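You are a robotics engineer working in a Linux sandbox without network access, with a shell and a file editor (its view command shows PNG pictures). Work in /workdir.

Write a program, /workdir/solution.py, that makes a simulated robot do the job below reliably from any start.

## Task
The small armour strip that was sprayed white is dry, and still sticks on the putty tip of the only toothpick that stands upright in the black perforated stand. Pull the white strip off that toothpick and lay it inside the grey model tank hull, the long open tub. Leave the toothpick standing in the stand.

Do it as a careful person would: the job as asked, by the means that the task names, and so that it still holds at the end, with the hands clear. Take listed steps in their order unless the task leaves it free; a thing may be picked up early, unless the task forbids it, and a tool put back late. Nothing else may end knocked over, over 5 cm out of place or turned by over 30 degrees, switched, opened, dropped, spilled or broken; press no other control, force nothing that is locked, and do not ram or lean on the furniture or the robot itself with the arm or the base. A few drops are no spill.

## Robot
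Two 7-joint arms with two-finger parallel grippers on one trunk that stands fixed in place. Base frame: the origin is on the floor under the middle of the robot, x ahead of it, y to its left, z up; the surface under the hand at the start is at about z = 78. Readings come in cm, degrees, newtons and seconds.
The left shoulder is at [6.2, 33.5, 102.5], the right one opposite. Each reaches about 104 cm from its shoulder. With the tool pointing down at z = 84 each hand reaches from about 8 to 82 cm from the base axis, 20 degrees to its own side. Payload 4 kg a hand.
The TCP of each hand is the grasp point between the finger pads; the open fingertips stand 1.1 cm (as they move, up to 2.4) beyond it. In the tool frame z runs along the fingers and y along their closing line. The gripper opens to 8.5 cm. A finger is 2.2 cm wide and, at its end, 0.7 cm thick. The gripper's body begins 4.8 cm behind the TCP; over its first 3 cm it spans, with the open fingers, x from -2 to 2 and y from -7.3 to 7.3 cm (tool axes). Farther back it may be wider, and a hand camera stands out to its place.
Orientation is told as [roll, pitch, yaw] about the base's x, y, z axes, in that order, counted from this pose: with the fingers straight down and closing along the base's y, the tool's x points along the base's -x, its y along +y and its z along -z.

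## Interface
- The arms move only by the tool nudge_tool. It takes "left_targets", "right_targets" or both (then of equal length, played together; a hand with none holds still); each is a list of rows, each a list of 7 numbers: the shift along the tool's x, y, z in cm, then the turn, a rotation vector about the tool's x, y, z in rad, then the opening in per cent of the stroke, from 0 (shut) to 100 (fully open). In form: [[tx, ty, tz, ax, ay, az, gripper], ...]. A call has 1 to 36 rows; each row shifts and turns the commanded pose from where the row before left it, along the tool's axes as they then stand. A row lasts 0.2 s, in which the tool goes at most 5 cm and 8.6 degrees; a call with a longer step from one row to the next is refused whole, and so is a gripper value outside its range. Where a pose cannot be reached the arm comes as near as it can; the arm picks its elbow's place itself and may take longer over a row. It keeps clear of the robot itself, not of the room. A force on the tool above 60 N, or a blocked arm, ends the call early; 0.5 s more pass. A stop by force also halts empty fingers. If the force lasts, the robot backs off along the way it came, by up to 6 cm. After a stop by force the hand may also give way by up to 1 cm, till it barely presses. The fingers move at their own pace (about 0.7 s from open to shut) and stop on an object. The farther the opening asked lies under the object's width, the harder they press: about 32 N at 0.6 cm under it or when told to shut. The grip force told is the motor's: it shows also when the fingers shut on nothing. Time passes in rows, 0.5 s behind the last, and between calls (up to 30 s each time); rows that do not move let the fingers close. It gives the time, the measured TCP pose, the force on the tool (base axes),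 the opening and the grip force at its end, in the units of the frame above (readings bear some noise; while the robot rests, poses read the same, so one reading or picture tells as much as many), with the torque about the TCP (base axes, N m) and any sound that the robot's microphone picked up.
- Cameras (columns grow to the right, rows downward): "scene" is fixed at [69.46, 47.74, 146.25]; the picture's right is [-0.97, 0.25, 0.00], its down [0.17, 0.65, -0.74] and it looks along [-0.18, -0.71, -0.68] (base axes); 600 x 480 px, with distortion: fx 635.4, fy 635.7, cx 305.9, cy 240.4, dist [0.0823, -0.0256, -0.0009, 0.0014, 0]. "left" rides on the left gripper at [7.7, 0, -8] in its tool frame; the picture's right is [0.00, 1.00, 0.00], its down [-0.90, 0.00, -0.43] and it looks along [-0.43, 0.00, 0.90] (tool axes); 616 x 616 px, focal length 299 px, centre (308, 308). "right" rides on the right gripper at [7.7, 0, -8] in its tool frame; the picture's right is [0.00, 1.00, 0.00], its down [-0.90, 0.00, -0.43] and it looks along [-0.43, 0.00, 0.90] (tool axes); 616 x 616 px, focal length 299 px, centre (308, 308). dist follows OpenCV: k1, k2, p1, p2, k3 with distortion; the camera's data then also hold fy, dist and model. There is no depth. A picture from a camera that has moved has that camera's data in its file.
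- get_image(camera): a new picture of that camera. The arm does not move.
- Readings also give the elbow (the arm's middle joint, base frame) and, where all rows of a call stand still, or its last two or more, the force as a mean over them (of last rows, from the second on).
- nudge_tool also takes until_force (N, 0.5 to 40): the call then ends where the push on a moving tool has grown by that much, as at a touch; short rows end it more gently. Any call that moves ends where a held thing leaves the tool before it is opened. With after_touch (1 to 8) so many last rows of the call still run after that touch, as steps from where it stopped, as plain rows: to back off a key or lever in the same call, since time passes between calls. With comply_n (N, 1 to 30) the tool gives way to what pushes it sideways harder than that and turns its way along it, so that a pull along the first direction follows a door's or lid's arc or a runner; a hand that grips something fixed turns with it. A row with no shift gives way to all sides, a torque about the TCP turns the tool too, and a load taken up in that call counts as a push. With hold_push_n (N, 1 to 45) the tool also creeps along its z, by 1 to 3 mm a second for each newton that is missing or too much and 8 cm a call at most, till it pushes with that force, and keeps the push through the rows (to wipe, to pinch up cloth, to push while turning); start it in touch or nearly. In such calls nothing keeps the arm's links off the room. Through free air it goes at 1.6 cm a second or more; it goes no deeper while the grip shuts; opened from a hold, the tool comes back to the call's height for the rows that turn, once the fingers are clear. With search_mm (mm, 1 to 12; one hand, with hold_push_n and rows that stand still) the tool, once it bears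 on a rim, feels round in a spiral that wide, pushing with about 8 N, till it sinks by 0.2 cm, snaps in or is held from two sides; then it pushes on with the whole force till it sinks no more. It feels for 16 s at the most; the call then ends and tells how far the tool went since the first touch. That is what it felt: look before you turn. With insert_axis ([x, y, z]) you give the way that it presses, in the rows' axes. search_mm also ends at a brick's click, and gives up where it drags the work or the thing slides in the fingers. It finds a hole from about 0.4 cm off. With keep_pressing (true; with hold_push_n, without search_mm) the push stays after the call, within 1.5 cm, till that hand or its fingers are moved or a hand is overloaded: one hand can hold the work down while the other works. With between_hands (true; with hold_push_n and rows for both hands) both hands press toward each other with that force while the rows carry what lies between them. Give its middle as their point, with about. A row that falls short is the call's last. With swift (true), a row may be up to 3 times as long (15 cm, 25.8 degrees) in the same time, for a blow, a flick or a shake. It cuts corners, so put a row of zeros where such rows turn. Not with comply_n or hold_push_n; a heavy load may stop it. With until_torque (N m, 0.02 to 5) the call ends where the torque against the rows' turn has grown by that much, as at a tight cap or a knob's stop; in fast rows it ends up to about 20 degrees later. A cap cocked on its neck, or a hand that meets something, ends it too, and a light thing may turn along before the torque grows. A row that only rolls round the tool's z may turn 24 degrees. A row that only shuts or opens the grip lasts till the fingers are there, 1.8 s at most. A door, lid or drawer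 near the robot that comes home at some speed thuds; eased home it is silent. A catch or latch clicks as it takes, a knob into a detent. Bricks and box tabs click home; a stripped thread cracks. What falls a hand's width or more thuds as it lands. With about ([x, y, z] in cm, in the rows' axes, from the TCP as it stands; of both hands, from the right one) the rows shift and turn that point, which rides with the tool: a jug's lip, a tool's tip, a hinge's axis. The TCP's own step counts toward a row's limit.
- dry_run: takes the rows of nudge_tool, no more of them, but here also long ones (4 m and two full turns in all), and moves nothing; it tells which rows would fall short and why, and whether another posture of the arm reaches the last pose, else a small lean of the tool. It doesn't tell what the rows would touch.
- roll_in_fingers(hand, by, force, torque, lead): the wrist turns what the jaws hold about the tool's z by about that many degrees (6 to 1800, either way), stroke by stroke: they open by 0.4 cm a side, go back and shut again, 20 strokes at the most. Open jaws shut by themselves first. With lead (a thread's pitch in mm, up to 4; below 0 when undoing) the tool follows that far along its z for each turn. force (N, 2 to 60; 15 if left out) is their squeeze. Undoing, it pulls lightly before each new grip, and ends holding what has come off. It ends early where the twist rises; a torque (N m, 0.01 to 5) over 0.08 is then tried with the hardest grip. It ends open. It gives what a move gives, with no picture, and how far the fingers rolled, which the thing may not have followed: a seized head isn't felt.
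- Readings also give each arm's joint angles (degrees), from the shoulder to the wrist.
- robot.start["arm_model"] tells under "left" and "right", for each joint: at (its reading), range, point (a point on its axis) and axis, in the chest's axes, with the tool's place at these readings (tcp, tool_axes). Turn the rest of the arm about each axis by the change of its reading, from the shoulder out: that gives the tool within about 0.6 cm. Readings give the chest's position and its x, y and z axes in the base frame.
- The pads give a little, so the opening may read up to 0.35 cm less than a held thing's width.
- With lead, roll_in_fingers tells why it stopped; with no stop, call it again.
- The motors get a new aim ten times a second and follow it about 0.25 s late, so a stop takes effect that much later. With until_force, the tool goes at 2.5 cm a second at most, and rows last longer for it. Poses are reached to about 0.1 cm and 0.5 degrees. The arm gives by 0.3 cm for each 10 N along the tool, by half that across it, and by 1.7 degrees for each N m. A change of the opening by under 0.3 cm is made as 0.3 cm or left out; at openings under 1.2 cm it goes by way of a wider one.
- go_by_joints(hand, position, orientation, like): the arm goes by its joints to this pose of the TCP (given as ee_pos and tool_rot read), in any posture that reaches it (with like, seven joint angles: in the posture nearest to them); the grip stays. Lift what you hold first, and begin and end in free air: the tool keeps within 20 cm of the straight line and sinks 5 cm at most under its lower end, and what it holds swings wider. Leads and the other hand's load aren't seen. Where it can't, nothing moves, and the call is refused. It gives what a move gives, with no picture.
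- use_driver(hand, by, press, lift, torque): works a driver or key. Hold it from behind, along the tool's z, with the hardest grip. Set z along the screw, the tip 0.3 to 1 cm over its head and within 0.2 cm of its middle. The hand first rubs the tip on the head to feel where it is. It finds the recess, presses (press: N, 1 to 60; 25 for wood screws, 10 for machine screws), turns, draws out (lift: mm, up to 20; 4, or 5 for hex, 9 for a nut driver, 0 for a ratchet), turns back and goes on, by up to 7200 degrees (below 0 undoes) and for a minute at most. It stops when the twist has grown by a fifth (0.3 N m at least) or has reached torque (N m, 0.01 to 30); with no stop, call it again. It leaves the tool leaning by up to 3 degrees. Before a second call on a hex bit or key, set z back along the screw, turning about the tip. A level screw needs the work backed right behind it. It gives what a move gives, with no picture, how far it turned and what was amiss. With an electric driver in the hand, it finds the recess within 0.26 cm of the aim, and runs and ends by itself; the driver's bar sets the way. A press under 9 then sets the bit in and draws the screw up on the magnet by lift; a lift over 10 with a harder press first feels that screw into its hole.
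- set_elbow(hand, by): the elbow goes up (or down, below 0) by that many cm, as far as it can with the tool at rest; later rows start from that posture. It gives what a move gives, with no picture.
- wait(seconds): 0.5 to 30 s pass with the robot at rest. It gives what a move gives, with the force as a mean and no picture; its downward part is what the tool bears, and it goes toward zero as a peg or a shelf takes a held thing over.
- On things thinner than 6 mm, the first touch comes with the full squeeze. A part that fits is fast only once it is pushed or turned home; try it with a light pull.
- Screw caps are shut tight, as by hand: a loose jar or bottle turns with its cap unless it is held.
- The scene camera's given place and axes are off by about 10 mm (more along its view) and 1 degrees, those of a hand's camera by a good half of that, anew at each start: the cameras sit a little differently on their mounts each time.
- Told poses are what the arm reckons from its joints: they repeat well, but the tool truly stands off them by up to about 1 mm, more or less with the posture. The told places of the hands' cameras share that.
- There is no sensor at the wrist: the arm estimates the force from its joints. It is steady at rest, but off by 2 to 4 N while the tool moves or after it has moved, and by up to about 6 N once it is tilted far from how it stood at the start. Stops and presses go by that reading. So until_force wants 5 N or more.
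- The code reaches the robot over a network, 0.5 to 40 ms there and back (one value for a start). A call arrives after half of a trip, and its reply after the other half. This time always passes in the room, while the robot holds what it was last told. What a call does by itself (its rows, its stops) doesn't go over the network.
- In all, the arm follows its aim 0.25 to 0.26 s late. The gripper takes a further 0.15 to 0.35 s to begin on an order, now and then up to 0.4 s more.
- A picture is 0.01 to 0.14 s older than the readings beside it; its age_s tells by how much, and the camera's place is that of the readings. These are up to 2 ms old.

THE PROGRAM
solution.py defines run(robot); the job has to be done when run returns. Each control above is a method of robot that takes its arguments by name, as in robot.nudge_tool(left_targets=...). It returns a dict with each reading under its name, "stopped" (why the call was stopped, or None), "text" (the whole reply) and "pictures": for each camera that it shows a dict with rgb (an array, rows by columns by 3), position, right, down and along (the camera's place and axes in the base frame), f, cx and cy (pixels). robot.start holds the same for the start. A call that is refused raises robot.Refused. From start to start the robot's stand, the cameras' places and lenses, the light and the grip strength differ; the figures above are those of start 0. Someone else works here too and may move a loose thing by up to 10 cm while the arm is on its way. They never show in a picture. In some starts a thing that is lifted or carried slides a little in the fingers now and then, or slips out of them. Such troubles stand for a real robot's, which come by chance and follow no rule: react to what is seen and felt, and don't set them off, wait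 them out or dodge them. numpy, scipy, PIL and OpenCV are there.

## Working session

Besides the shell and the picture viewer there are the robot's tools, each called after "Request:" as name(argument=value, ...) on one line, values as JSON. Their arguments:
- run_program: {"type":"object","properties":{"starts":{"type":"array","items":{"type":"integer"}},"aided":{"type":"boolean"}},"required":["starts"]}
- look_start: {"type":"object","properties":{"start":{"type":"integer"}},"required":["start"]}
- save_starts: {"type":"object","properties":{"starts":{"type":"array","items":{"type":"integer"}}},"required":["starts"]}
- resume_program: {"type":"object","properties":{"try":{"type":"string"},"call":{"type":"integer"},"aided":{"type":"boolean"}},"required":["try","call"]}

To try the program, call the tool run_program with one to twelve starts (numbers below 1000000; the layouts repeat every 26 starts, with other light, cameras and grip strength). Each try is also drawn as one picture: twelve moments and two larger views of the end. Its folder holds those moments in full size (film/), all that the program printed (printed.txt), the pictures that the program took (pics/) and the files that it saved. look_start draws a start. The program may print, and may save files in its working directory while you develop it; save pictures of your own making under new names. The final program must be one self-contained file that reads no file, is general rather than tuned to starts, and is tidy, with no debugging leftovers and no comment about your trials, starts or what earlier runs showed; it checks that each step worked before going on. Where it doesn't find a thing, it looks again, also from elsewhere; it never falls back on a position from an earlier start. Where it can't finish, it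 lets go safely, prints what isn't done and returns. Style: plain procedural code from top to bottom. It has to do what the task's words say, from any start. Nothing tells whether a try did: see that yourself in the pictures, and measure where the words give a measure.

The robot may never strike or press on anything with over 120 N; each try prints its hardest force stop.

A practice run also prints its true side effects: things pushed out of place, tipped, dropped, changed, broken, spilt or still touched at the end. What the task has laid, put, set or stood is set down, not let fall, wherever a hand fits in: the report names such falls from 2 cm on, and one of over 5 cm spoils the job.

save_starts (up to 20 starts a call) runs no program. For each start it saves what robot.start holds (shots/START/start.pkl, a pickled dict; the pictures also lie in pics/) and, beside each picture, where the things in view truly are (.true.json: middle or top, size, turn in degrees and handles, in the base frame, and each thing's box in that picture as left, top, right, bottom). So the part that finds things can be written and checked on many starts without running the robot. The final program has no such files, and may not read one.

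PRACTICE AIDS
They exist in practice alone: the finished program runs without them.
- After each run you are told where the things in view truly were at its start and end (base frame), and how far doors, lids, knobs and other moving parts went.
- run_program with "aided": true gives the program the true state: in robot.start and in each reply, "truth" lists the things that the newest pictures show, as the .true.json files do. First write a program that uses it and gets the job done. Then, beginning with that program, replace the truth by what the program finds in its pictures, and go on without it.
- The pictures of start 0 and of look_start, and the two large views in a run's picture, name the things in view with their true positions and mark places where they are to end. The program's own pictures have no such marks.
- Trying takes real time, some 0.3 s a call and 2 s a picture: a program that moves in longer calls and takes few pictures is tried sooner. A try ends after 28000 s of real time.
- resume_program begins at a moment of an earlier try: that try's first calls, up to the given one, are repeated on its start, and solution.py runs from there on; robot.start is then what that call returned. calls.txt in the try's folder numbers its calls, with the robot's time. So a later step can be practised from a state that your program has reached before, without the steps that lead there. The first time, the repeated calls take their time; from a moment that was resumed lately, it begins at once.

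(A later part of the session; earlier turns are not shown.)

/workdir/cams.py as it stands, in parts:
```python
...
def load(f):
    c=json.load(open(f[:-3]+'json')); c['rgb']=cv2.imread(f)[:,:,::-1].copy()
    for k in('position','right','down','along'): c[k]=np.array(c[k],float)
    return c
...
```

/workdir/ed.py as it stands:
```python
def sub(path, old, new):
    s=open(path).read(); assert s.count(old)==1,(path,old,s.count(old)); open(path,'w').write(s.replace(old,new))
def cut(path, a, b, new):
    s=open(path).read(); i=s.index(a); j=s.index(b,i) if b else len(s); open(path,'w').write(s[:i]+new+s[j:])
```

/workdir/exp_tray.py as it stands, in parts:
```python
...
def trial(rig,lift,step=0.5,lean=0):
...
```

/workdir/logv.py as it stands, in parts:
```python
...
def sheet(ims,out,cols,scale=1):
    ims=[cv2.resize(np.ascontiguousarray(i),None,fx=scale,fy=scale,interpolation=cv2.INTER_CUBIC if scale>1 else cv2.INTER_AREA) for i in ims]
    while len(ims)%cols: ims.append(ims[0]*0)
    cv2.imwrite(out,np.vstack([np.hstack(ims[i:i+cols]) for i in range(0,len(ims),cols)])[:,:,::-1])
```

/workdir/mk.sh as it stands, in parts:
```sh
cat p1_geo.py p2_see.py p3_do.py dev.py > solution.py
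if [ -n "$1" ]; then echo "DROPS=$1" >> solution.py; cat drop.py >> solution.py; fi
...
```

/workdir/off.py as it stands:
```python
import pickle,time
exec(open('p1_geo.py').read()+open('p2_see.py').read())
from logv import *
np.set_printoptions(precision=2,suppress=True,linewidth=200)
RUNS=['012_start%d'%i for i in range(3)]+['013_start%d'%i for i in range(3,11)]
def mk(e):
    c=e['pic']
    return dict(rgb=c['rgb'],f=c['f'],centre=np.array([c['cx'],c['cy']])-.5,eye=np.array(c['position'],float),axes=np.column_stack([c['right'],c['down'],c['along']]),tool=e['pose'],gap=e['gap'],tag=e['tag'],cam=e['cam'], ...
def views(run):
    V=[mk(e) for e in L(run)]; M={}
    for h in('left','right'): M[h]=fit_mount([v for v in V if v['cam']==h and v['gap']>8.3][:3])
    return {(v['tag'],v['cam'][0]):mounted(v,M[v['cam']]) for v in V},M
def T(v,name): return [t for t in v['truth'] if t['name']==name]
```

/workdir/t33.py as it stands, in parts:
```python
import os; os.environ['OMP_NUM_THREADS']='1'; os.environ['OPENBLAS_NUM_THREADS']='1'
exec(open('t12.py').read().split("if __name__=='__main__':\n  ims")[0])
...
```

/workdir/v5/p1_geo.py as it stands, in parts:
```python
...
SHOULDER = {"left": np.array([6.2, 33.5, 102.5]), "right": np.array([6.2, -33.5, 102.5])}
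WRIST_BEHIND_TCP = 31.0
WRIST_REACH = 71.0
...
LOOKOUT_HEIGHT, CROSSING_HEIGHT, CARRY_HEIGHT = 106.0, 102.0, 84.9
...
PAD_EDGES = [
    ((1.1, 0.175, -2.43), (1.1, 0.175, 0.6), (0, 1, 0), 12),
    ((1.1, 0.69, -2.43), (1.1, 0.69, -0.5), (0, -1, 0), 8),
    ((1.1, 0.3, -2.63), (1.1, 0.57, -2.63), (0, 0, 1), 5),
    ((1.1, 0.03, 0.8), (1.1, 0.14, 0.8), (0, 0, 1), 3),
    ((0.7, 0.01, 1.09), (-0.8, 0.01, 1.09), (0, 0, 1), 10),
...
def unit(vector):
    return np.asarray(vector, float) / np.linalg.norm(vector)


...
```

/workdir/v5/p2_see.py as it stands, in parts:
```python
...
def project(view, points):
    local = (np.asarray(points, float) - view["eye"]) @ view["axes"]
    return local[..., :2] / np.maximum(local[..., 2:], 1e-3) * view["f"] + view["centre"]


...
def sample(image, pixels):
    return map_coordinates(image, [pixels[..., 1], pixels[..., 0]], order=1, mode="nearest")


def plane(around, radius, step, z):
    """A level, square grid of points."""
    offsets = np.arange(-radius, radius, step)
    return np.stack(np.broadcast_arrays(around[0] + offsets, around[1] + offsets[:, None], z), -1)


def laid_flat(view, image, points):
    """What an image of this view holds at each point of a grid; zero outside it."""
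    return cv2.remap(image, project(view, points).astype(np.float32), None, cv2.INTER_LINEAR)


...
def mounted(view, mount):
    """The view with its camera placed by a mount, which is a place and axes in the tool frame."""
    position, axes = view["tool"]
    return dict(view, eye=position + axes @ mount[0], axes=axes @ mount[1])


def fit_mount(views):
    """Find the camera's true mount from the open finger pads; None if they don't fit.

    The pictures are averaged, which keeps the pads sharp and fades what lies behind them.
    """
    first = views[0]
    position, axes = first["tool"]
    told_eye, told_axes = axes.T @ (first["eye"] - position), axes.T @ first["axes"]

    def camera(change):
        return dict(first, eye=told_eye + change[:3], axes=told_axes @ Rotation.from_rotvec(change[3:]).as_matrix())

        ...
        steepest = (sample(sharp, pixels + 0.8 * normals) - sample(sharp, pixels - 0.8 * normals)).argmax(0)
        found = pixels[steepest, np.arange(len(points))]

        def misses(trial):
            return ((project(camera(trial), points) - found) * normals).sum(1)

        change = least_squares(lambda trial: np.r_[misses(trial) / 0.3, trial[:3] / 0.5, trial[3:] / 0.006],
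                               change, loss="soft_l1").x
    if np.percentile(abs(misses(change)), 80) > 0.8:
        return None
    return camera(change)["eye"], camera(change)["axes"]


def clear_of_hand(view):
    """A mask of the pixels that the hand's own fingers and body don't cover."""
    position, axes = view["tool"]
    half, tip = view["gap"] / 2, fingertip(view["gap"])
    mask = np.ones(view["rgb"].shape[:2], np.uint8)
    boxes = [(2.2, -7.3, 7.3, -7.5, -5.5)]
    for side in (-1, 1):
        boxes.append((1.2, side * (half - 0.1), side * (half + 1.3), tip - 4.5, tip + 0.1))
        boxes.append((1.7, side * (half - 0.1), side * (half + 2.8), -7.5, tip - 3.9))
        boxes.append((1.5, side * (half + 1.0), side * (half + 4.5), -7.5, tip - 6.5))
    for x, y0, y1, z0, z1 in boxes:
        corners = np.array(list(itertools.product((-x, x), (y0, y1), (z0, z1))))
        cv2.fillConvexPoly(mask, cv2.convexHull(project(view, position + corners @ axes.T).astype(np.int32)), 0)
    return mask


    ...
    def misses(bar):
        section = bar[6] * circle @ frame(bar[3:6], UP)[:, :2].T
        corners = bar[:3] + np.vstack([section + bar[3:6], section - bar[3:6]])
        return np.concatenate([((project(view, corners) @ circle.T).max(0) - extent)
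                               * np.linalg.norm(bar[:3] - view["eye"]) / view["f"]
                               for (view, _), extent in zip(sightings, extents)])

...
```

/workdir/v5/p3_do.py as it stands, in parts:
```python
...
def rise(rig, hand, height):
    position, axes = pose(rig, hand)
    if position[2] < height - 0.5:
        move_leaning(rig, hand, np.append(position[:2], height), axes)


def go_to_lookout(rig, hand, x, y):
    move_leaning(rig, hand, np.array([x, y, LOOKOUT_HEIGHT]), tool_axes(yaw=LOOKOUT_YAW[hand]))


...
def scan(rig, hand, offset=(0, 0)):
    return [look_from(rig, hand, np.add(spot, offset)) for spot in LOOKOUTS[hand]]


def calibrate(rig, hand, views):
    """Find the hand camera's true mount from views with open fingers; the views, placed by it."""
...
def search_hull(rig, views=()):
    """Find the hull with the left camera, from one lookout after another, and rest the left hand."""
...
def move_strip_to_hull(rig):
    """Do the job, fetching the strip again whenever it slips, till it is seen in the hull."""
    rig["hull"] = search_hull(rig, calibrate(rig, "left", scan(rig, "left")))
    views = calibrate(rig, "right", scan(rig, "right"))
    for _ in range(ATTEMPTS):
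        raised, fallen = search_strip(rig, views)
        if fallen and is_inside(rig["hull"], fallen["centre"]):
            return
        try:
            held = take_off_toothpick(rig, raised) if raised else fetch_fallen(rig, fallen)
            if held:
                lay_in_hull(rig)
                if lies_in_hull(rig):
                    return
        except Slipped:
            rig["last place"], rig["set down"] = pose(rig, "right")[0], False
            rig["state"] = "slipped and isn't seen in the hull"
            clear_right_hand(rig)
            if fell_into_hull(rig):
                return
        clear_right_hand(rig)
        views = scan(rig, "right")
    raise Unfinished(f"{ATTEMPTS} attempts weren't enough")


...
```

```bash
cd /workdir && cat runs/060_start32/calls.txt | tr '\n' ';'; ls runs/060_start35/pics | head -8; ls shots | tr '\n' ' '; cat kin.py | head -60
```

```text
1 1.6 s nudge_tool;2 1.6 s get_image;3 2.9 s nudge_tool;4 2.9 s get_image;5 4.8 s nudge_tool;6 4.8 s get_image;7 6.3 s nudge_tool;8 6.3 s get_image;9 8.4 s nudge_tool;10 8.4 s get_image;11 12.9 s nudge_tool;12 15.4 s nudge_tool;13 16.7 s nudge_tool;14 17.4 s nudge_tool;000_left.json
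000_left.png
000_right.json
000_right.png
000_scene.json
000_scene.png
002_left.json
002_left.png
0 1 10 11 12 13 14 15 16 17 18 19 2 20 21 22 23 24 25 26 27 28 29 3 30 31 32 33 34 35 36 37 38 39 4 5 6 7 8 9 import pickle,numpy as np
from scipy.spatial.transform import Rotation as Rot
st=pickle.load(open('shots/0/start.pkl','rb')); AM=st['arm_model']; CH=np.array(st['chest position'])
def fk(h,q):
    m=AM[h]; R=np.eye(3); t=np.zeros(3); pts=[]
    for i in range(7):
        p=np.array(m['point'][i]); pts.append(R@p+t+CH)
        Q=Rot.from_rotvec(np.array(m['axis'][i])*np.radians(q[i]-m['at'][i])).as_matrix()
        t=t+R@(p-Q@p); R=R@Q
    return R@np.array(m['tcp'])+t+CH, R@np.array(m['tool_axes']).T, np.array(pts)
if __name__=='__main__':
    np.set_printoptions(precision=2,suppress=True)
    for h in AM:
        P=np.array(AM[h]['point']); print(np.linalg.norm(np.diff(P,axis=0),axis=1),np.linalg.norm(P[5]-AM[h]['tcp']),P[1]+CH)
    p,R,pts=fk('left',[13.6, 57.0, -13.3, 21.3, -16.0, 91.1, 82.8]);print(p,pts)
```

View /workdir/runs/060_start32/film.png

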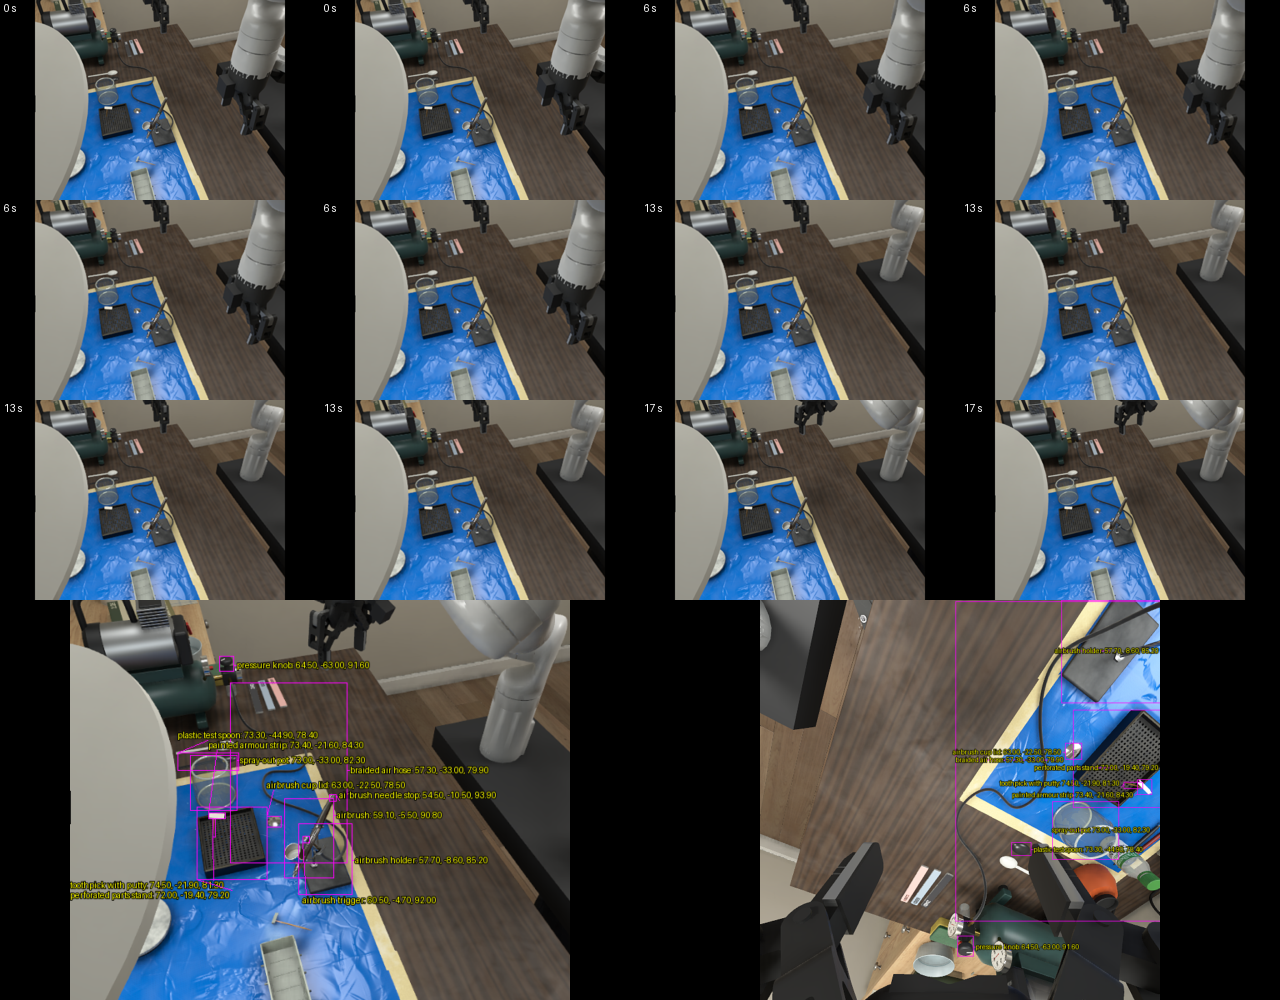

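```bash
cd /workdir && python3 - <<'EOF'
import pickle,numpy as np
np.set_printoptions(precision=0,suppress=True,linewidth=200)
for s in range(40):
    st=pickle.load(open(f'shots/{s}/start.pkl','rb'))
    if s==0: print(st['arm_model']['right']['range'],st['arm_model']['left']['range'])
    print(s,np.array(st['right_ee_pos']),np.array(st['right_tool_rot'])[2].round(),np.array(st['right_joint angles']),'L',np.array(st['left_ee_pos']),np.array(st['left_joint angles']))
EOF
```

```text
[[-175.0, 175.0], [-126.0, 126.0], [-175.0, 175.0], [2.0, 145.0], [-175.0, 175.0], [-117.0, 117.0], [-175.0, 175.0]] [[-175.0, 175.0], [-126.0, 126.0], [-175.0, 175.0], [2.0, 145.0], [-175.0, 175.0], [-117.0, 117.0], [-175.0, 175.0]]
0 [ 48. -25. 106.] 0.0 [-29.  30. -66.  82.  27.  85. 144.] L [ 45.   7. 103.] [ 22.  24. -18.  80.   8.  77. 140.]
1 [ 41. -21. 111.] 0.0 [-28.  17. -64.  85.  15.  88. 145.] L [ 51.  18. 103.] [ -2.  28. -33.  78.  15.  79. 149.]
2 [ 46. -30. 103.] -0.0 [-44.  33. -79.  92.  32.  82. 142.] L [ 44.  12. 104.] [  6.  22. -33.  84.  12.  78. 140.]
3 [ 40. -23. 113.] 0.0 [-41.  22. -84.  84.  22.  93. 139.] L [ 45.   7. 111.] [ 24.  23. -15.  66.   6.  92. 142.]
4 [ 40. -22. 113.] 0.0 [-38.  21. -80.  83.  21.  93. 140.] L [ 44.  13. 107.] [  4.  19. -33.  83.  11.  81. 143.]
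5 [ 40. -23. 112.] 0.0 [-41.  19. -80.  85.  19.  91. 143.] L [ 42.  18. 113.] [ -3.  13. -33.  79.   7.  90. 151.]
6 [ 43. -33. 110.] 0.0 [-53.  26. -82.  86.  26.  90. 152.] L [ 51.  18. 105.] [ -9.  29. -45.  76.  20.  83. 145.]
7 [ 42. -20. 109.] 0.0 [-29.  22. -71.  87.  21.  86. 138.] L [ 45.  11. 105.] [ 13.  21. -24.  82.   8.  79. 143.]
8 [ 48. -26. 106.] -0.0 [-34.  35. -77.  83.  34.  89. 138.] L [ 53.  14. 103.] [  2.  32. -37.  72.  19.  82. 143.]
9 [ 44. -32. 109.] -0.0 [-50.  36. -93.  86.  36.  95. 140.] L [ 44.  14. 106.] [ -1.  20. -39.  84.  12.  80. 142.]
10 [ 46. -29. 106.] -0.0 [-42.  33. -81.  87.  32.  88. 142.] L [ 44.  14. 110.] [  6.  18. -29.  79.   8.  86. 146.]
11 [ 40. -23. 111.] -0.0 [-42.  18. -77.  88.  17.  88. 145.] L [ 52.  16. 103.] [ -1.  30. -35.  76.  17.  79. 146.]
12 [ 46. -29. 108.] 0.0 [-43.  32. -82.  85.  32.  90. 143.] L [ 43.  16. 112.] [ -1.  17. -37.  77.  10.  90. 146.]
13 [ 39. -25. 112.] 0.0 [-50.  22. -91.  88.  22.  92. 140.] L [ 51.  20. 104.] [ -7.  26. -36.  79.  16.  79. 150.]
14 [ 46. -29. 108.] -0.0 [-42.  34. -83.  84.  33.  91. 140.] L [ 43.  16. 106.] [-15.  24. -60.  86.  21.  82. 134.]
15 [ 46. -28. 105.] -0.0 [-41.  32. -77.  89.  31.  84. 142.] L [ 44.  12. 104.] [  6.  22. -34.  84.  12.  77. 139.]
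16 [ 48. -26. 103.] 0.0 [-34.  33. -72.  89.  31.  81. 141.] L [ 51.  18. 104.] [ -4.  28. -38.  76.  18.  81. 147.]
17 [ 46. -29. 110.] -0.0 [-43.  33. -85.  81.  33.  95. 142.] L [ 52.  16. 104.] [ -3.  30. -40.  74.  19.  82. 144.]
18 [ 48. -26. 104.] 0.0 [-29.  26. -59.  86.  23.  80. 149.] L [ 44.  14. 113.] [  6.  17. -30.  74.   9.  91. 146.]
19 [ 48. -26. 108.] -0.0 [-31.  27. -65.  80.  24.  88. 148.] L [ 50.  22. 105.] [ -3.  22. -27.  80.  10.  80. 156.]
20 [ 46. -29. 104.] 0.0 [-42.  32. -78.  90.  32.  83. 142.] L [ 52.  15. 103.] [ -1.  32. -39.  74.  20.  81. 143.]
21 [ 40. -22. 110.] 0.0 [-37.  19. -75.  88.  19.  87. 142.] L [ 45.  11. 103.] [  6.  23. -35.  84.  13.  77. 138.]
22 [ 42. -18. 111.] -0.0 [-14.  17. -50.  82.  13.  87. 145.] L [ 45.  11. 113.] [ 14.  20. -24.  69.   8.  93. 144.]
23 [ 50. -22. 105.] -0.0 [-23.  32. -64.  80.  28.  85. 141.] L [ 44.  13. 111.] [  4.  20. -36.  75.  11.  89. 142.]
24 [ 48. -26. 104.] 0.0 [-33.  32. -72.  86.  31.  84. 141.] L [ 50.  20. 105.] [-11.  27. -42.  78.  18.  81. 149.]
25 [ 39. -25. 112.] 0.0 [-49.  21. -88.  88.  21.  91. 141.] L [ 45.  10. 112.] [ 16.  20. -22.  68.   8.  92. 143.]
26 [ 47. -27. 106.] 0.0 [-28.  23. -54.  84.  18.  82. 154.] L [ 52.  14. 102.] [  2.  31. -34.  74.  17.  80. 145.]
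27 [ 42. -19. 111.] -0.0 [-23.  18. -62.  82.  16.  89. 142.] L [ 45.  11. 105.] [  6.  23. -36.  81.  13.  80. 138.]
28 [ 39. -24. 112.] 0.0 [-47.  22. -88.  88.  23.  92. 139.] L [ 43.  18. 108.] [-20.  21. -62.  85.  19.  85. 138.]
29 [ 44. -32. 107.] 0.0 [-50.  32. -86.  89.  32.  89. 145.] L [ 44.  14. 105.] [  0.  21. -38.  85.  13.  78. 141.]
30 [ 50. -22. 105.] 0.0 [-20.  30. -57.  80.  25.  83. 144.] L [ 44.  12. 111.] [  9.  20. -30.  74.  10.  89. 143.]
31 [ 48. -25. 107.] 0.0 [-28.  26. -60.  82.  23.  84. 148.] L [ 50.  21. 103.] [-25.  39. -74.  82.  37.  86. 132.]
32 [ 49. -35. 106.] 0.0 [  41.   27.   70.   84.  -25.   86. -151.] L [ 44.  12. 107.] [ 15.  19. -20.  81.   7.  81. 145.]
33 [ 40. -23. 110.] -0.0 [-42.  18. -77.  90.  17.  86. 145.] L [ 43.  16. 112.] [  8.  14. -21.  78.   5.  89. 151.]
34 [ 40. -23. 113.] -0.0 [-40.  21. -81.  84.  20.  92. 141.] L [ 43.  17. 112.] [ -3.  15. -35.  79.   8.  89. 149.]
35 [ 46. -30. 108.] 0.0 [-45.  33. -84.  85.  32.  91. 142.] L [ 45.  11. 107.] [ 11.  21. -28.  78.  10.  83. 142.]
36 [ 41. -21. 113.] -0.0 [-20.  13. -50.  81.  10.  90. 150.] L [ 43.  17. 109.] [-18.  22. -61.  82.  19.  87. 137.]
37 [ 47. -27. 108.] 0.0 [-35.  29. -71.  82.  28.  88. 145.] L [ 44.  12. 110.] [ 11.  19. -27.  75.   8.  88. 144.]
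38 [ 41. -20. 108.] 0.0 [-29.  21. -69.  89.  20.  84. 139.] L [ 54.   8. 102.] [ 13.  35. -27.  66.  16.  83. 142.]
39 [ 49. -24. 102.] 0.0 [-26.  31. -62.  86.  28.  79. 142.] L [ 45.  11. 112.] [ 13.  20. -26.  70.   9.  91. 143.]
```

```bash
cd /workdir && cat > pv.py <<'EOF'
exec(open('off.py').read())
import json,glob,os
from PIL import Image
def pviews(run,hand='right'):
    V=[]
    for f in sorted(glob.glob(f'runs/{run}/pics/*_{hand}.png')):
        n=int(os.path.basename(f).split('_')[0]); j=json.load(open(f[:-4]+'.json'))
        if n==0: continue
        A=np.column_stack([j['right'],j['down'],j['along']]); M=np.column_stack([[0,1,0],unit([-0.9,0,-0.43]),unit([-0.43,0,0.9])])
        T=A@M.T; eye=np.array(j['position'],float)
        V.append(dict(n=n,rgb=np.array(Image.open(f).convert('RGB')),f=j['f'],centre=np.array([j['cx'],j['cy']])-.5,eye=eye,axes=A,tool=(eye-T@[7.7,0,-8],T),gap=8.51))
    return V
EOF
cat runs/060_start35/pics/012_right.json 2>/dev/null | tr -d ' \n' | cut -c1-500; echo; ls runs/060_start35/pics/*right.png | head -3; cat runs/060_start35/pics/000_right.json | tr -d ' \n'| cut -c1-700
```

```text
runs/060_start35/pics/000_right.png
runs/060_start35/pics/015_right.png
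runs/060_start35/pics/017_right.png
{"position":[37.76,-29.69,116.1],"right":[-0.0011,1.0,0.003],"down":[0.9025,-0.0004,0.4308],"along":[0.4308,0.0032,-0.9025],"f":299.0,"cx":308.0,"cy":308.0,"age_s":0.041}
```

```bash
cd /workdir && cat > t34.py <<'EOF'
exec(open('pv.py').read())
src=open('p2_see.py').read()
exec(src[src.index('def fit_mount'):src.index('def clear_of_hand')].replace("    if np.percentile(abs(misses(change)), 80) > 0.8:\n        return None\n    return camera(change)[\"eye\"], camera(change)[\"axes\"]","    return change,misses(change),project(camera(change),points),found,np.exp(log_grey)").replace('fit_mount','fm'))
if __name__=='__main__':
    V=pviews('060_start35'); ims=[]
    for W in (V[:15],V[15:30]):
        ch,m,p,f,g=fm(W); print(ch[:3],np.degrees(ch[3:]),np.percentile(abs(m),[50,80,90]))
        im=np.dstack([np.clip(g*1.6,0,255).astype(np.uint8)]*3)[330:616]; im=cv2.resize(im,None,fx=2,fy=2)
        for a,b in zip(p,f):
            cv2.circle(im,tuple(((a-[0,330])*2+.5).astype(int).tolist()),1,(0,255,0),-1); cv2.circle(im,tuple(((b-[0,330])*2+.5).astype(int).tolist()),1,(255,0,0),-1)
        ims.append(im)
    Image.fromarray(np.vstack(ims)).save('m1.png')
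EOF
python3 t34.py
```

```text
[-0.69 -0.1   1.86] [1.56 0.3  0.47] [0.36 0.76 1.19]
[-0.68 -0.11  1.84] [1.39 0.37 0.46] [0.38 1.03 1.44]
```

View /workdir/m1.png

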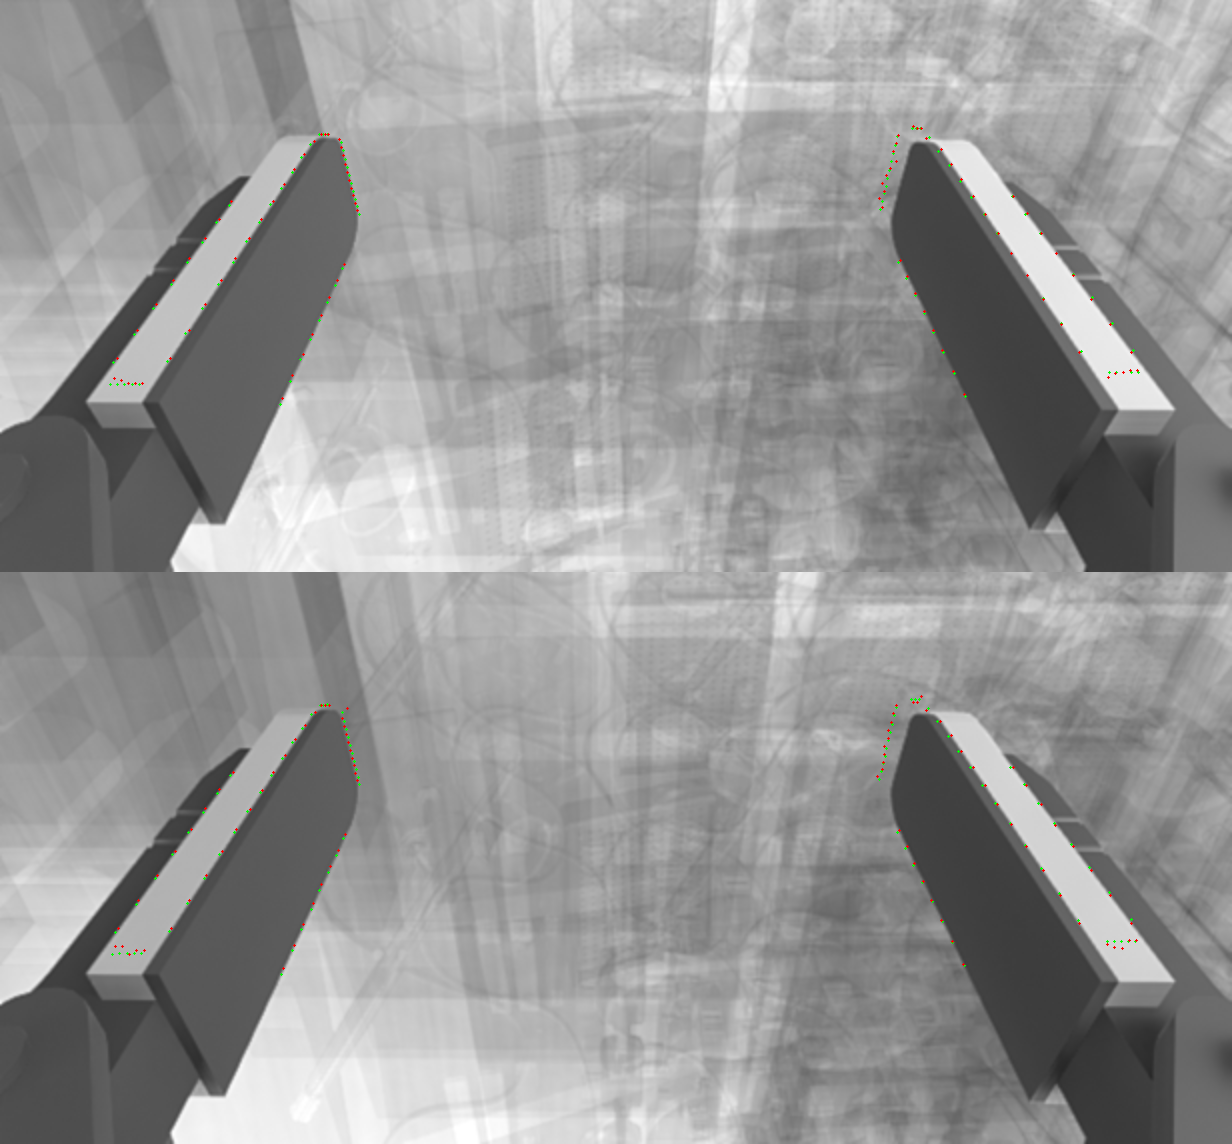

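```bash
cd /workdir && python3 - <<'EOF'
from ed import *
cut('p2_see.py','def fit_mount(views):','def clear_of_hand','''def pad_points(view):
    """Points on the open pads' edges in the tool frame, and each edge's normal in the view, to its brighter side."""
    points, normals = [], []
    for side, (start, end, brighter, count) in itertools.product((-1, 1), PAD_EDGES):
        edge = (np.linspace(start, end, count) + [0, view["gap"] / 2, 0]) * [1, side, 1]
        a, b, c = project(view, [edge[0], edge[-1], edge[0] + np.multiply(brighter, [0.1, 0.1 * side, 0.1])])
        normal = unit([b[1] - a[1], a[0] - b[0]])
        points.extend(edge)
        normals.extend([normal * np.sign(normal @ (c - a))] * count)
    return np.array(points), np.array(normals)


def fit_mount(views):
    """Find the camera's true mount from the open finger pads; None if they don't fit.

    The pictures are averaged, which keeps the pads sharp and fades what lies behind them. For each of several
    rolls of the camera, the best shift is searched for and refined; the fit with the clearest edges is taken.
    """
    first = views[0]
    position, axes = first["tool"]
    told_eye, told_axes = axes.T @ (first["eye"] - position), axes.T @ first["axes"]

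    def camera(change):
        return dict(first, eye=told_eye + change[:3], axes=told_axes @ Rotation.from_rotvec(change[3:]).as_matrix())

    def contrast(image, pixels, width):
        return sample(image, pixels + width * normals) - sample(image, pixels - width * normals)

    def misses(change):
        return ((project(camera(change), points) - found) * normals).sum(1)

    points, normals = pad_points(camera(np.zeros(6)))
    log_grey = np.mean([np.log(view["rgb"] + 12.0).mean(2) for view in views], 0)
    soft, sharp = cv2.GaussianBlur(log_grey, (0, 0), 1.2), cv2.GaussianBlur(np.exp(log_grey), (0, 0), 0.7)
    across, along = np.arange(-1.5, 1.51, 0.1), np.arange(-2.1, 2.11, 0.15)
    shifts = np.stack(np.meshgrid(across, across, along), -1).reshape(-1, 1, 3)
    fits = []
    for roll in np.radians(np.arange(-3, 3.1, 1.0)):
        change = np.array([0, 0, 0, 0, 0, roll])
        scores = np.clip(contrast(soft, project(camera(change), points - shifts), 2.0), -0.3, 0.4).mean(1)
        change[:3] = shifts[scores.argmax(), 0]
        for width in (4.0, 3.0, 2.0):
            pixels = project(camera(change), points) + np.arange(-width, width + 0.01, 0.1)[:, None, None] * normals
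            found = pixels[contrast(sharp, pixels, 0.8).argmax(0), np.arange(len(points))]
            change = least_squares(lambda trial: np.r_[misses(trial) / 0.3, trial[:3] / 0.5, trial[3:] / 0.006],
                                   change, loss="soft_l1").x
        clear = (contrast(soft, project(camera(change), points), 2.0) > 0.1) & (abs(misses(change)) < 1.0)
        fits.append((clear.mean(), camera(change)))
    share, best = max(fits, key=lambda fit: fit[0])
    return (best["eye"], best["axes"]) if share > 0.75 else None


''')
EOF
cat > t35.py <<'EOF'
import os; os.environ['OMP_NUM_THREADS']='1'; os.environ['OPENBLAS_NUM_THREADS']='1'
exec(open('pv.py').read()); cv2.setNumThreads(0)
from multiprocessing import Pool
src=open('p2_see.py').read(); old=open('v5/p2_see.py').read()
exec(src[src.index('def fit_mount'):src.index('def clear_of_hand')].replace('return (best["eye"], best["axes"]) if share > 0.75 else None','return best["eye"], best["axes"],[round(f[0],2) for f in fits]').replace('fit_mount','fm'))
exec(old[old.index('def fit_mount'):old.index('def clear_of_hand')].replace('fit_mount','fm_old'))
M0=np.column_stack([[0,1,0],unit([-0.9,0,-0.43]),unit([-0.43,0,0.9])])
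def job(a):
    run,h=a; V=pviews(run,h)[:15 if h=='right' else 5]
    if len(V)<5: return None
    t=time.time(); e,A,s=fm(V); t=time.time()-t; o=fm_old(V)
    P=np.array([[0,0,2.],[0,0,25]]); v=dict(V[0],eye=e,axes=A)
    d=None if o is None else abs(project(v,P)-project(dict(v,eye=o[0],axes=o[1]),P)).max(1).round(1)
    return f"{run[4:]} {h[0]} {e-[7.7,0,-8]} {np.degrees(Rotation.from_matrix(M0.T@A).as_rotvec()).round(1)} {max(s)} n{sum(x>max(s)-.05 for x in s)} {d} {t:.0f}s"
if __name__=='__main__':
    runs=sorted(os.path.basename(r) for r in glob.glob('runs/060_*')+glob.glob('runs/045_*'))
    with Pool(2) as P:
        for r in P.map(job,[(r,h) for r in runs for h in('right','left')]): r and print(r.replace('np.float64',''))
EOF
python3 t35.py
```

```text
start18 r [0.43 0.11 0.15] [-0.2 -0.   0.1] 1.0 n5 [0.1 0.5] 3s
start18 l [ 0.11 -0.28 -0.51] [-0.3 -0.2  0.3] 1.0 n4 [0.  0.1] 2s
start19 r [ 0.15  0.45 -0.9 ] [ 0.3 -0.3 -0.4] 1.0 n4 [0.  0.1] 2s
start19 l [ 0.01  0.27 -0.33] [ 0.7 -0.1  0.3] 1.0 n4 [0. 0.] 2s
start20 r [ 0.45 -0.2  -0.34] [0.5 0.3 0.4] 1.0 n4 [0.  0.1] 2s
start20 l [-0.19 -0.22  0.36] [ 0.2 -0.   0.2] 1.0 n4 [0.  0.1] 2s
start21 r [ 0.22  0.23 -0.31] [-0.3 -0.8 -0. ] 1.0 n4 [0. 0.] 3s
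start21 l [-0.13 -0.06 -0.58] [ 0.2  0.1 -0.1] 1.0 n4 [0.  0.2] 2s
start22 r [ 0.46  0.16 -0.62] [-0.2 -0.2  0.2] 1.0 n5 [0.1 0.1] 3s
start22 l [ 0.45  0.46 -0.16] [-0.3  0.5  0. ] 1.0 n3 [0. 0.] 2s
start23 r [ 0.13 -0.37  0.33] [0.6 0.3 0.3] 1.0 n4 [0.  0.1] 2s
start23 l [-0.27  0.33  0.29] [ 0.6 -0.2 -0.8] 1.0 n4 [0.  0.1] 2s
start24 r [-0.19 -0.18 -0.04] [-0.3  0.1 -0.1] 1.0 n3 [0. 0.] 2s
start24 l [ 0.41 -0.13 -0.11] [ 0.2  0.4 -0.1] 1.0 n3 [0.  0.1] 3s
start25 r [-0.64  0.03  0.26] [0.5 0.2 0.5] 1.0 n4 [0.  0.1] 2s
start25 l [ 0.8   0.22 -1.16] [0.4 0.4 0.4] 1.0 n4 [0. 0.] 2s
start26 r [-0.32  0.15 -0.25] [ 0.2  0.3 -0. ] 1.0 n3 [0.  0.1] 2s
start26 l [ 0.41  0.02 -0.28] [ 0.6 -0.   0.3] 1.0 n5 [0. 0.] 2s
start27 r [-0.32  0.19  0.52] [-0.2 -0.  -0.3] 1.0 n4 [0.  0.1] 2s
start27 l [ 0.21  0.32 -0.21] [ 0.2 -0.8  0.3] 1.0 n5 [0.  0.1] 2s
start28 r [ 0.6  -0.43 -0.02] [ 0.1  0.2 -0.3] 1.0 n5 [0.4 1.2] 2s
start28 l [ 0.27  0.29 -0.9 ] [ 0.4 -0.5  0.7] 1.0 n4 [0.  0.1] 2s
start29 r [ 0.04 -0.2  -0.68] [ 0.1 -0.2 -0.9] 1.0 n5 [0.3 0.4] 2s
start29 l [ 0.28 -0.37  0.26] [ 0.7  0.2 -0. ] 1.0 n4 [0.  0.1] 2s
start30 r [ 0.19 -0.47  0.73] [-0.3  0.1 -0.2] 1.0 n3 [0.  0.1] 2s
start30 l [0.2  0.41 0.33] [ 0.2 -0.2  0.2] 1.0 n3 [0.  0.1] 2s
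start31 r [-0.07  0.69 -0.31] [ 0.  -0.1 -0.1] 1.0 n5 [0.1 0.6] 2s
start31 l [ 0.37  0.38 -0.07] [0.1 0.2 0.3] 1.0 n4 [0. 0.] 2s
start32 l [-0.07  0.48  0.67] [ 0.8  0.1 -0.5] 0.99 n3 [0.1 0.5] 2s
start33 r [-0.17 -0.26  0.45] [ 0.3  0.1 -0.1] 1.0 n3 [0. 0.] 2s
start33 l [-0.19 -0.14 -0.46] [ 0.6 -0.1  0.4] 1.0 n4 [0.  0.1] 2s
start34 r [ 0.09  1.02 -0.07] [ 0.2  0.1 -0.5] 1.0 n4 [0.  0.1] 2s
start34 l [-0.38 -0.48  0.29] [ 0.2 -0.8  0.2] 1.0 n4 [0.1 0.2] 2s
start35 r [-0.6  -0.16  2.2 ] [ 0.4 -0.  -0.4] 1.0 n3 [2.5 4.7] 2s
start35 l [0.14 0.05 0.15] [ 0.4  0.7 -0.1] 1.0 n5 [0.  0.2] 2s
start36 r [ 0.82 -0.11 -1.14] [ 0.4 -0.7 -0.6] 1.0 n5 [0.1 0.3] 2s
start36 l [ 0.42 -0.55 -0.49] [ 0.4 -0.4 -0.2] 1.0 n4 [0.  0.1] 2s
start37 r [ 0.2  -0.06  0.19] [-0.1  0.1 -0.2] 1.0 n4 [0.1 0.1] 3s
start37 l [-0.27  0.14 -0.44] [1.4 0.3 0.7] 1.0 n4 [0.1 0.3] 2s
start38 r [-0.66  0.49 -0.28] [ 0.6 -0.3  0.3] 1.0 n4 [0. 0.] 2s
start38 l [ 0.19 -0.3  -0.3 ] [ 0.5  0.1 -0.3] 1.0 n4 [0.  0.1] 2s
start39 r [-0.22 -0.53  0.95] [-0.1  0.2  0.3] 1.0 n4 [0.1 0.2] 2s
start39 l [-0.31  0.26  0.68] [ 0.6 -0.4  0.1] 1.0 n4 [0. 0.] 2s
```

```bash
cd /workdir && python3 - <<'EOF'
from ed import *
sub('p2_see.py',"np.arange(-1.5, 1.51, 0.1), np.arange(-2.1, 2.11, 0.15)","np.arange(-1.8, 1.81, 0.1), np.arange(-3.3, 3.31, 0.15)")
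sub('p2_see.py',"for roll in np.radians(np.arange(-3, 3.1, 1.0)):","for roll in np.radians([-1.5, 0.0, 1.5]):")
sub('p2_see.py',"if share > 0.75 else None","if share > 0.85 else None")
sub('t35.py',"share > 0.75","share > 0.85")
sub('p1_geo.py','''WRIST_BEHIND_TCP = 31.0''','''# Joint angles with the elbow out and the wrist free to roll the way that each hand needs.
POSTURE = {"left": [5, 25, -35, 80, 15, 85, 145], "right": [-35, 25, -75, 85, 25, 85, 145]}
WRIST_BEHIND_TCP = 31.0''')
sub('p3_do.py','''def go_to_lookout(rig, hand, x, y):''','''def take_posture(rig, hand):
    """Swing an arm whose elbow or wrist is the other way round into the usual posture."""
    if np.abs(np.subtract(rig["now"][hand + "_joint angles"], POSTURE[hand])).max() > 60:
        rise(rig, hand, LOOKOUT_HEIGHT + 4)
        rig["now"] = rig["robot"].go_by_joints(hand=hand, position=list(rig["now"][hand + "_ee_pos"]),
                                               orientation=[0.0, 0.0, 0.0], like=POSTURE[hand])


def go_to_lookout(rig, hand, x, y):''')
sub('p3_do.py','''    rig["hull"] = search_hull(rig, calibrate(rig, "left", scan(rig, "left")))
''','''    for hand in ("left", "right"):
        take_posture(rig, hand)
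    rig["hull"] = search_hull(rig, calibrate(rig, "left", scan(rig, "left")))
''')
EOF
python3 t35.py | awk '{print $NF, $0}' | grep -v " 1.0 n" ; python3 t35.py | grep start35; bash mk.sh
```

```text
2s start32 l [-0.08  0.47  0.65] [ 0.9  0.1 -0.5] 0.99 n3 [0.  0.1] 2s
start35 r [-0.61 -0.14  2.19] [ 0.5 -0.1 -0.4] 1.0 n1 [2.7 4.3] 2s
start35 l [0.14 0.04 0.14] [ 0.4  0.7 -0.1] 1.0 n2 [0.  0.1] 2s
```

Request:
run_program(starts=[32,35])

```text
start 32: the program ran to its end; ended at 213 s after 140 calls; force stops 0; side effects: none; picture: runs/062_start32/film.png
truly, at the start (base frame, cm): toothpick with putty middle [74.5, -21.9, 81.3], turned -10.0 degrees; airbrush trigger middle [60.5, -4.7, 92.0], turned to -0.0 degrees (shut 0.0, open 22.0); airbrush needle stop middle [54.5, -10.5, 93.9], turned to 0.0 degrees (shut 0.0, open 270.0); airbrush middle [59.1, -5.5, 90.8], turned -134.0 degrees; braided air hose middle [57.3, -33.0, 79.9]; model stowage box middle [56.0, 20.0, 79.0], turned -80.0 degrees; airbrush cup lid middle [63.0, -22.5, 78.5], turned -90.0 degrees; long side armour plate middle [55.3, 26.9, 78.2], turned -84.0 degrees; spray-out pot middle [73.0, -33.0, 82.3], turned -90.0 degrees; pressure knob middle [64.5, -63.0, 91.6], turned to 150.0 degrees (shut 0.0, open 300.0); mixing cup middle [64.0, 23.5, 80.0], turned -90.0 degrees; painted armour strip middle [73.4, -21.6, 84.3], turned -10.0 degrees; model tank hull middle [68.0, 12.4, 79.6], turned -90.0 degrees; toothpick with putty middle [64.9, 1.1, 78.3], turned 59.0 degrees; airbrush holder middle [57.7, -8.6, 85.2], turned -90.0 degrees; mixing cup middle [63.0, 29.5, 80.0], turned -90.0 degrees
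truly, at the end (base frame, cm): toothpick with putty middle [74.5, -21.6, 81.3], turned -10.0 degrees; model tank hull middle [68.0, 12.5, 79.6], turned -90.0 degrees; painted armour strip middle [68.6, 11.0, 78.5], turned -58.0 degrees; airbrush trigger middle [60.5, -4.7, 92.0], turned to -0.0 degrees (shut 0.0, open 22.0); airbrush middle [59.1, -5.5, 90.8], turned -134.0 degrees; toothpick with putty middle [64.9, 1.1, 78.3], turned 59.0 degrees; paint jar cap middle [72.0, 24.5, 82.6], turned -98.0 degrees; small bent armour plate middle [67.4, -0.9, 78.5], turned 59.0 degrees; mixing cup middle [64.0, 23.5, 80.0], turned -90.0 degrees; paint jar middle [72.0, 24.5, 80.5], turned -98.0 degrees; model stowage box middle [56.0, 20.0, 79.0], turned -80.0 degrees; paint jar cap middle [73.2, 30.3, 82.6], turned -86.0 degrees; mixing cup middle [63.0, 29.5, 80.0], turned -90.0 degrees; paint jar middle [73.2, 30.3, 80.5], turned -86.0 degrees; long side armour plate middle [55.3, 26.9, 78.2], turned -84.0 degrees; airbrush holder middle [57.7, -8.6, 85.2], turned -90.0 degrees
truly, parts that move: airbrush trigger turns from 0 (shut) to 22 (open) degrees: -0 at the start, -0 to -0 on the way, -0 at the end; airbrush needle stop turns from 0 (shut) to 270 (open) degrees: 0 at the start, 0 to 0 on the way, 0 at the end; pressure knob turns from 0 (shut) to 300 (open) degrees: 150 at the start, 150 to 150 on the way, 150 at the end; compressor switch turns from -12 (shut) to 12 (open) degrees: 12 at the start, 12 to 12 on the way, 12 at the end; shaker cup slides from 0 (shut) to 4 (open) mm: -0 at the start, -0 to -0 on the way, -0 at the end; turntable platter turns from 0 (shut) to 360 (open) degrees: 0 at the start, 0 to 0 on the way, 0 at the end; extractor switch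 turns from -12 (shut) to 12 (open) degrees: -12 at the start, -12 to -12 on the way, -12 at the end
r 2.77 16.7; l 0.22 38.0; route [76  0 85] [68 11 85]; SLIP [75. -8. 86.]; 
t 171 [ 70.6 -17.8  79.4] 115 3.0; grip lean [0. 0.] dz 0.08 True; r 2.74 16.8; route [75  2 85] [68 11 85]; YYThe strip lies in the hull.

start 35: the program ran to its end; ended at 123 s after 84 calls; force stops 0; side effects: none; picture: runs/062_start35/film.png
truly, at the start (base frame, cm): toothpick with putty middle [74.5, -21.9, 81.3], turned -10.0 degrees; airbrush needle stop middle [54.5, -10.5, 93.9], turned to 0.0 degrees (shut 0.0, open 270.0); airbrush trigger middle [60.5, -4.7, 92.0], turned to -0.0 degrees (shut 0.0, open 22.0); airbrush middle [59.1, -5.5, 90.8], turned -134.0 degrees; braided air hose middle [57.3, -33.0, 79.9]; model stowage box middle [56.0, 20.0, 79.0], turned -80.0 degrees; long side armour plate middle [55.3, 26.9, 78.2], turned -84.0 degrees; airbrush cup lid middle [63.0, -22.5, 78.5], turned -90.0 degrees; mixing cup middle [64.0, 23.5, 80.0], turned -90.0 degrees; toothpick with putty middle [64.9, 1.1, 78.3], turned 59.0 degrees; model tank hull middle [68.0, 12.4, 79.6], turned -90.0 degrees; airbrush holder middle [57.7, -8.6, 85.2], turned -90.0 degrees; painted armour strip middle [73.4, -21.6, 84.3], turned -10.0 degrees; mixing cup middle [63.0, 29.5, 80.0], turned -90.0 degrees; small bent armour plate middle [67.4, -0.9, 78.5], turned 59.0 degrees; spray-out pot middle [73.0, -33.0, 82.3], turned -90.0 degrees
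truly, at the end (base frame, cm): toothpick with putty middle [74.5, -21.9, 81.3], turned -11.0 degrees; painted armour strip middle [68.0, 10.1, 78.5], turned -90.0 degrees; model tank hull middle [68.1, 12.4, 79.6], turned -90.0 degrees; airbrush trigger middle [60.5, -4.7, 92.0], turned to -0.0 degrees (shut 0.0, open 22.0); airbrush middle [59.1, -5.5, 90.8], turned -134.0 degrees; toothpick with putty middle [64.9, 1.1, 78.3], turned 59.0 degrees; small bent armour plate middle [67.4, -0.9, 78.5], turned 59.0 degrees; paint jar cap middle [72.0, 24.5, 82.6], turned -98.0 degrees; mixing cup middle [64.0, 23.5, 80.0], turned -90.0 degrees; model stowage box middle [56.0, 20.0, 79.0], turned -80.0 degrees; paint jar middle [72.0, 24.5, 80.5], turned -98.0 degrees; airbrush needle stop middle [54.5, -10.5, 93.9], turned to 0.0 degrees (shut 0.0, open 270.0); paint jar cap middle [73.2, 30.3, 82.6], turned -86.0 degrees; mixing cup middle [63.0, 29.5, 80.0], turned -90.0 degrees; paint jar middle [73.2, 30.3, 80.5], turned -86.0 degrees; long side armour plate middle [55.3, 26.9, 78.2], turned -84.0 degrees
truly, parts that move: airbrush needle stop turns from 0 (shut) to 270 (open) degrees: 0 at the start, 0 to 0 on the way, 0 at the end; airbrush trigger turns from 0 (shut) to 22 (open) degrees: -0 at the start, -0 to -0 on the way, -0 at the end; pressure knob turns from 0 (shut) to 300 (open) degrees: 150 at the start, 150 to 150 on the way, 150 at the end; shaker cup slides from 0 (shut) to 4 (open) mm: -0 at the start, -0 to -0 on the way, -0 at the end; turntable platter turns from 0 (shut) to 360 (open) degrees: 0 at the start, 0 to 0 on the way, 0 at the end; extractor switch turns from -12 (shut) to 12 (open) degrees: -12 at the start, -12 to -12 on the way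, -12 at the end
r 2.75 17.2; l 0.2 20.9; route [76  0 85] [68 11 85]; YYThe strip lies in the hull.
```

```bash
cd /workdir && sed -i 's/for roll in np.radians(\[-1.5, 0.0, 1.5\]):/for roll in np.radians(np.linspace(-1.5, 1.5, 5)):/' p2_see.py && cp p1_geo.py p2_see.py p3_do.py v5/ && cat p1_geo.py p2_see.py p3_do.py > solution.py && cat > t36.py <<'EOF'
exec(open('pv.py').read())
def pscans(run):
    V=pviews(run); m=fit_mount(V[:15]); V=[mounted(v,m) for v in V]
    idx=[i for i,v in enumerate(V) if np.linalg.norm(v['tool'][0]-[44,-32,106])<1.5]
    return [V[i:i+15] for i in idx]
if __name__=='__main__':
  rows=[]
  for run,ks,P in (('060_start30',(1,2),[62,-21,78.3]),('060_start36',(1,2),[69,-15,79.4]),('060_start39',(1,2),[62,-8,78.3])):
    S=pscans(run); P=np.array(P); print(len(S))
    for k in ks:
      N=S[k]; idx=np.argsort([np.linalg.norm(v['eye']-P) for v in N])[:2]
      g=plane(P,10,0.07,P[2])
      for i in idx: rows.append(laid_flat(N[i],N[i]['rgb'],g)[::-1].copy())
  sheet(rows,'m1.png',4)
EOF
python3 t36.py
```

```text
3
3
3
```

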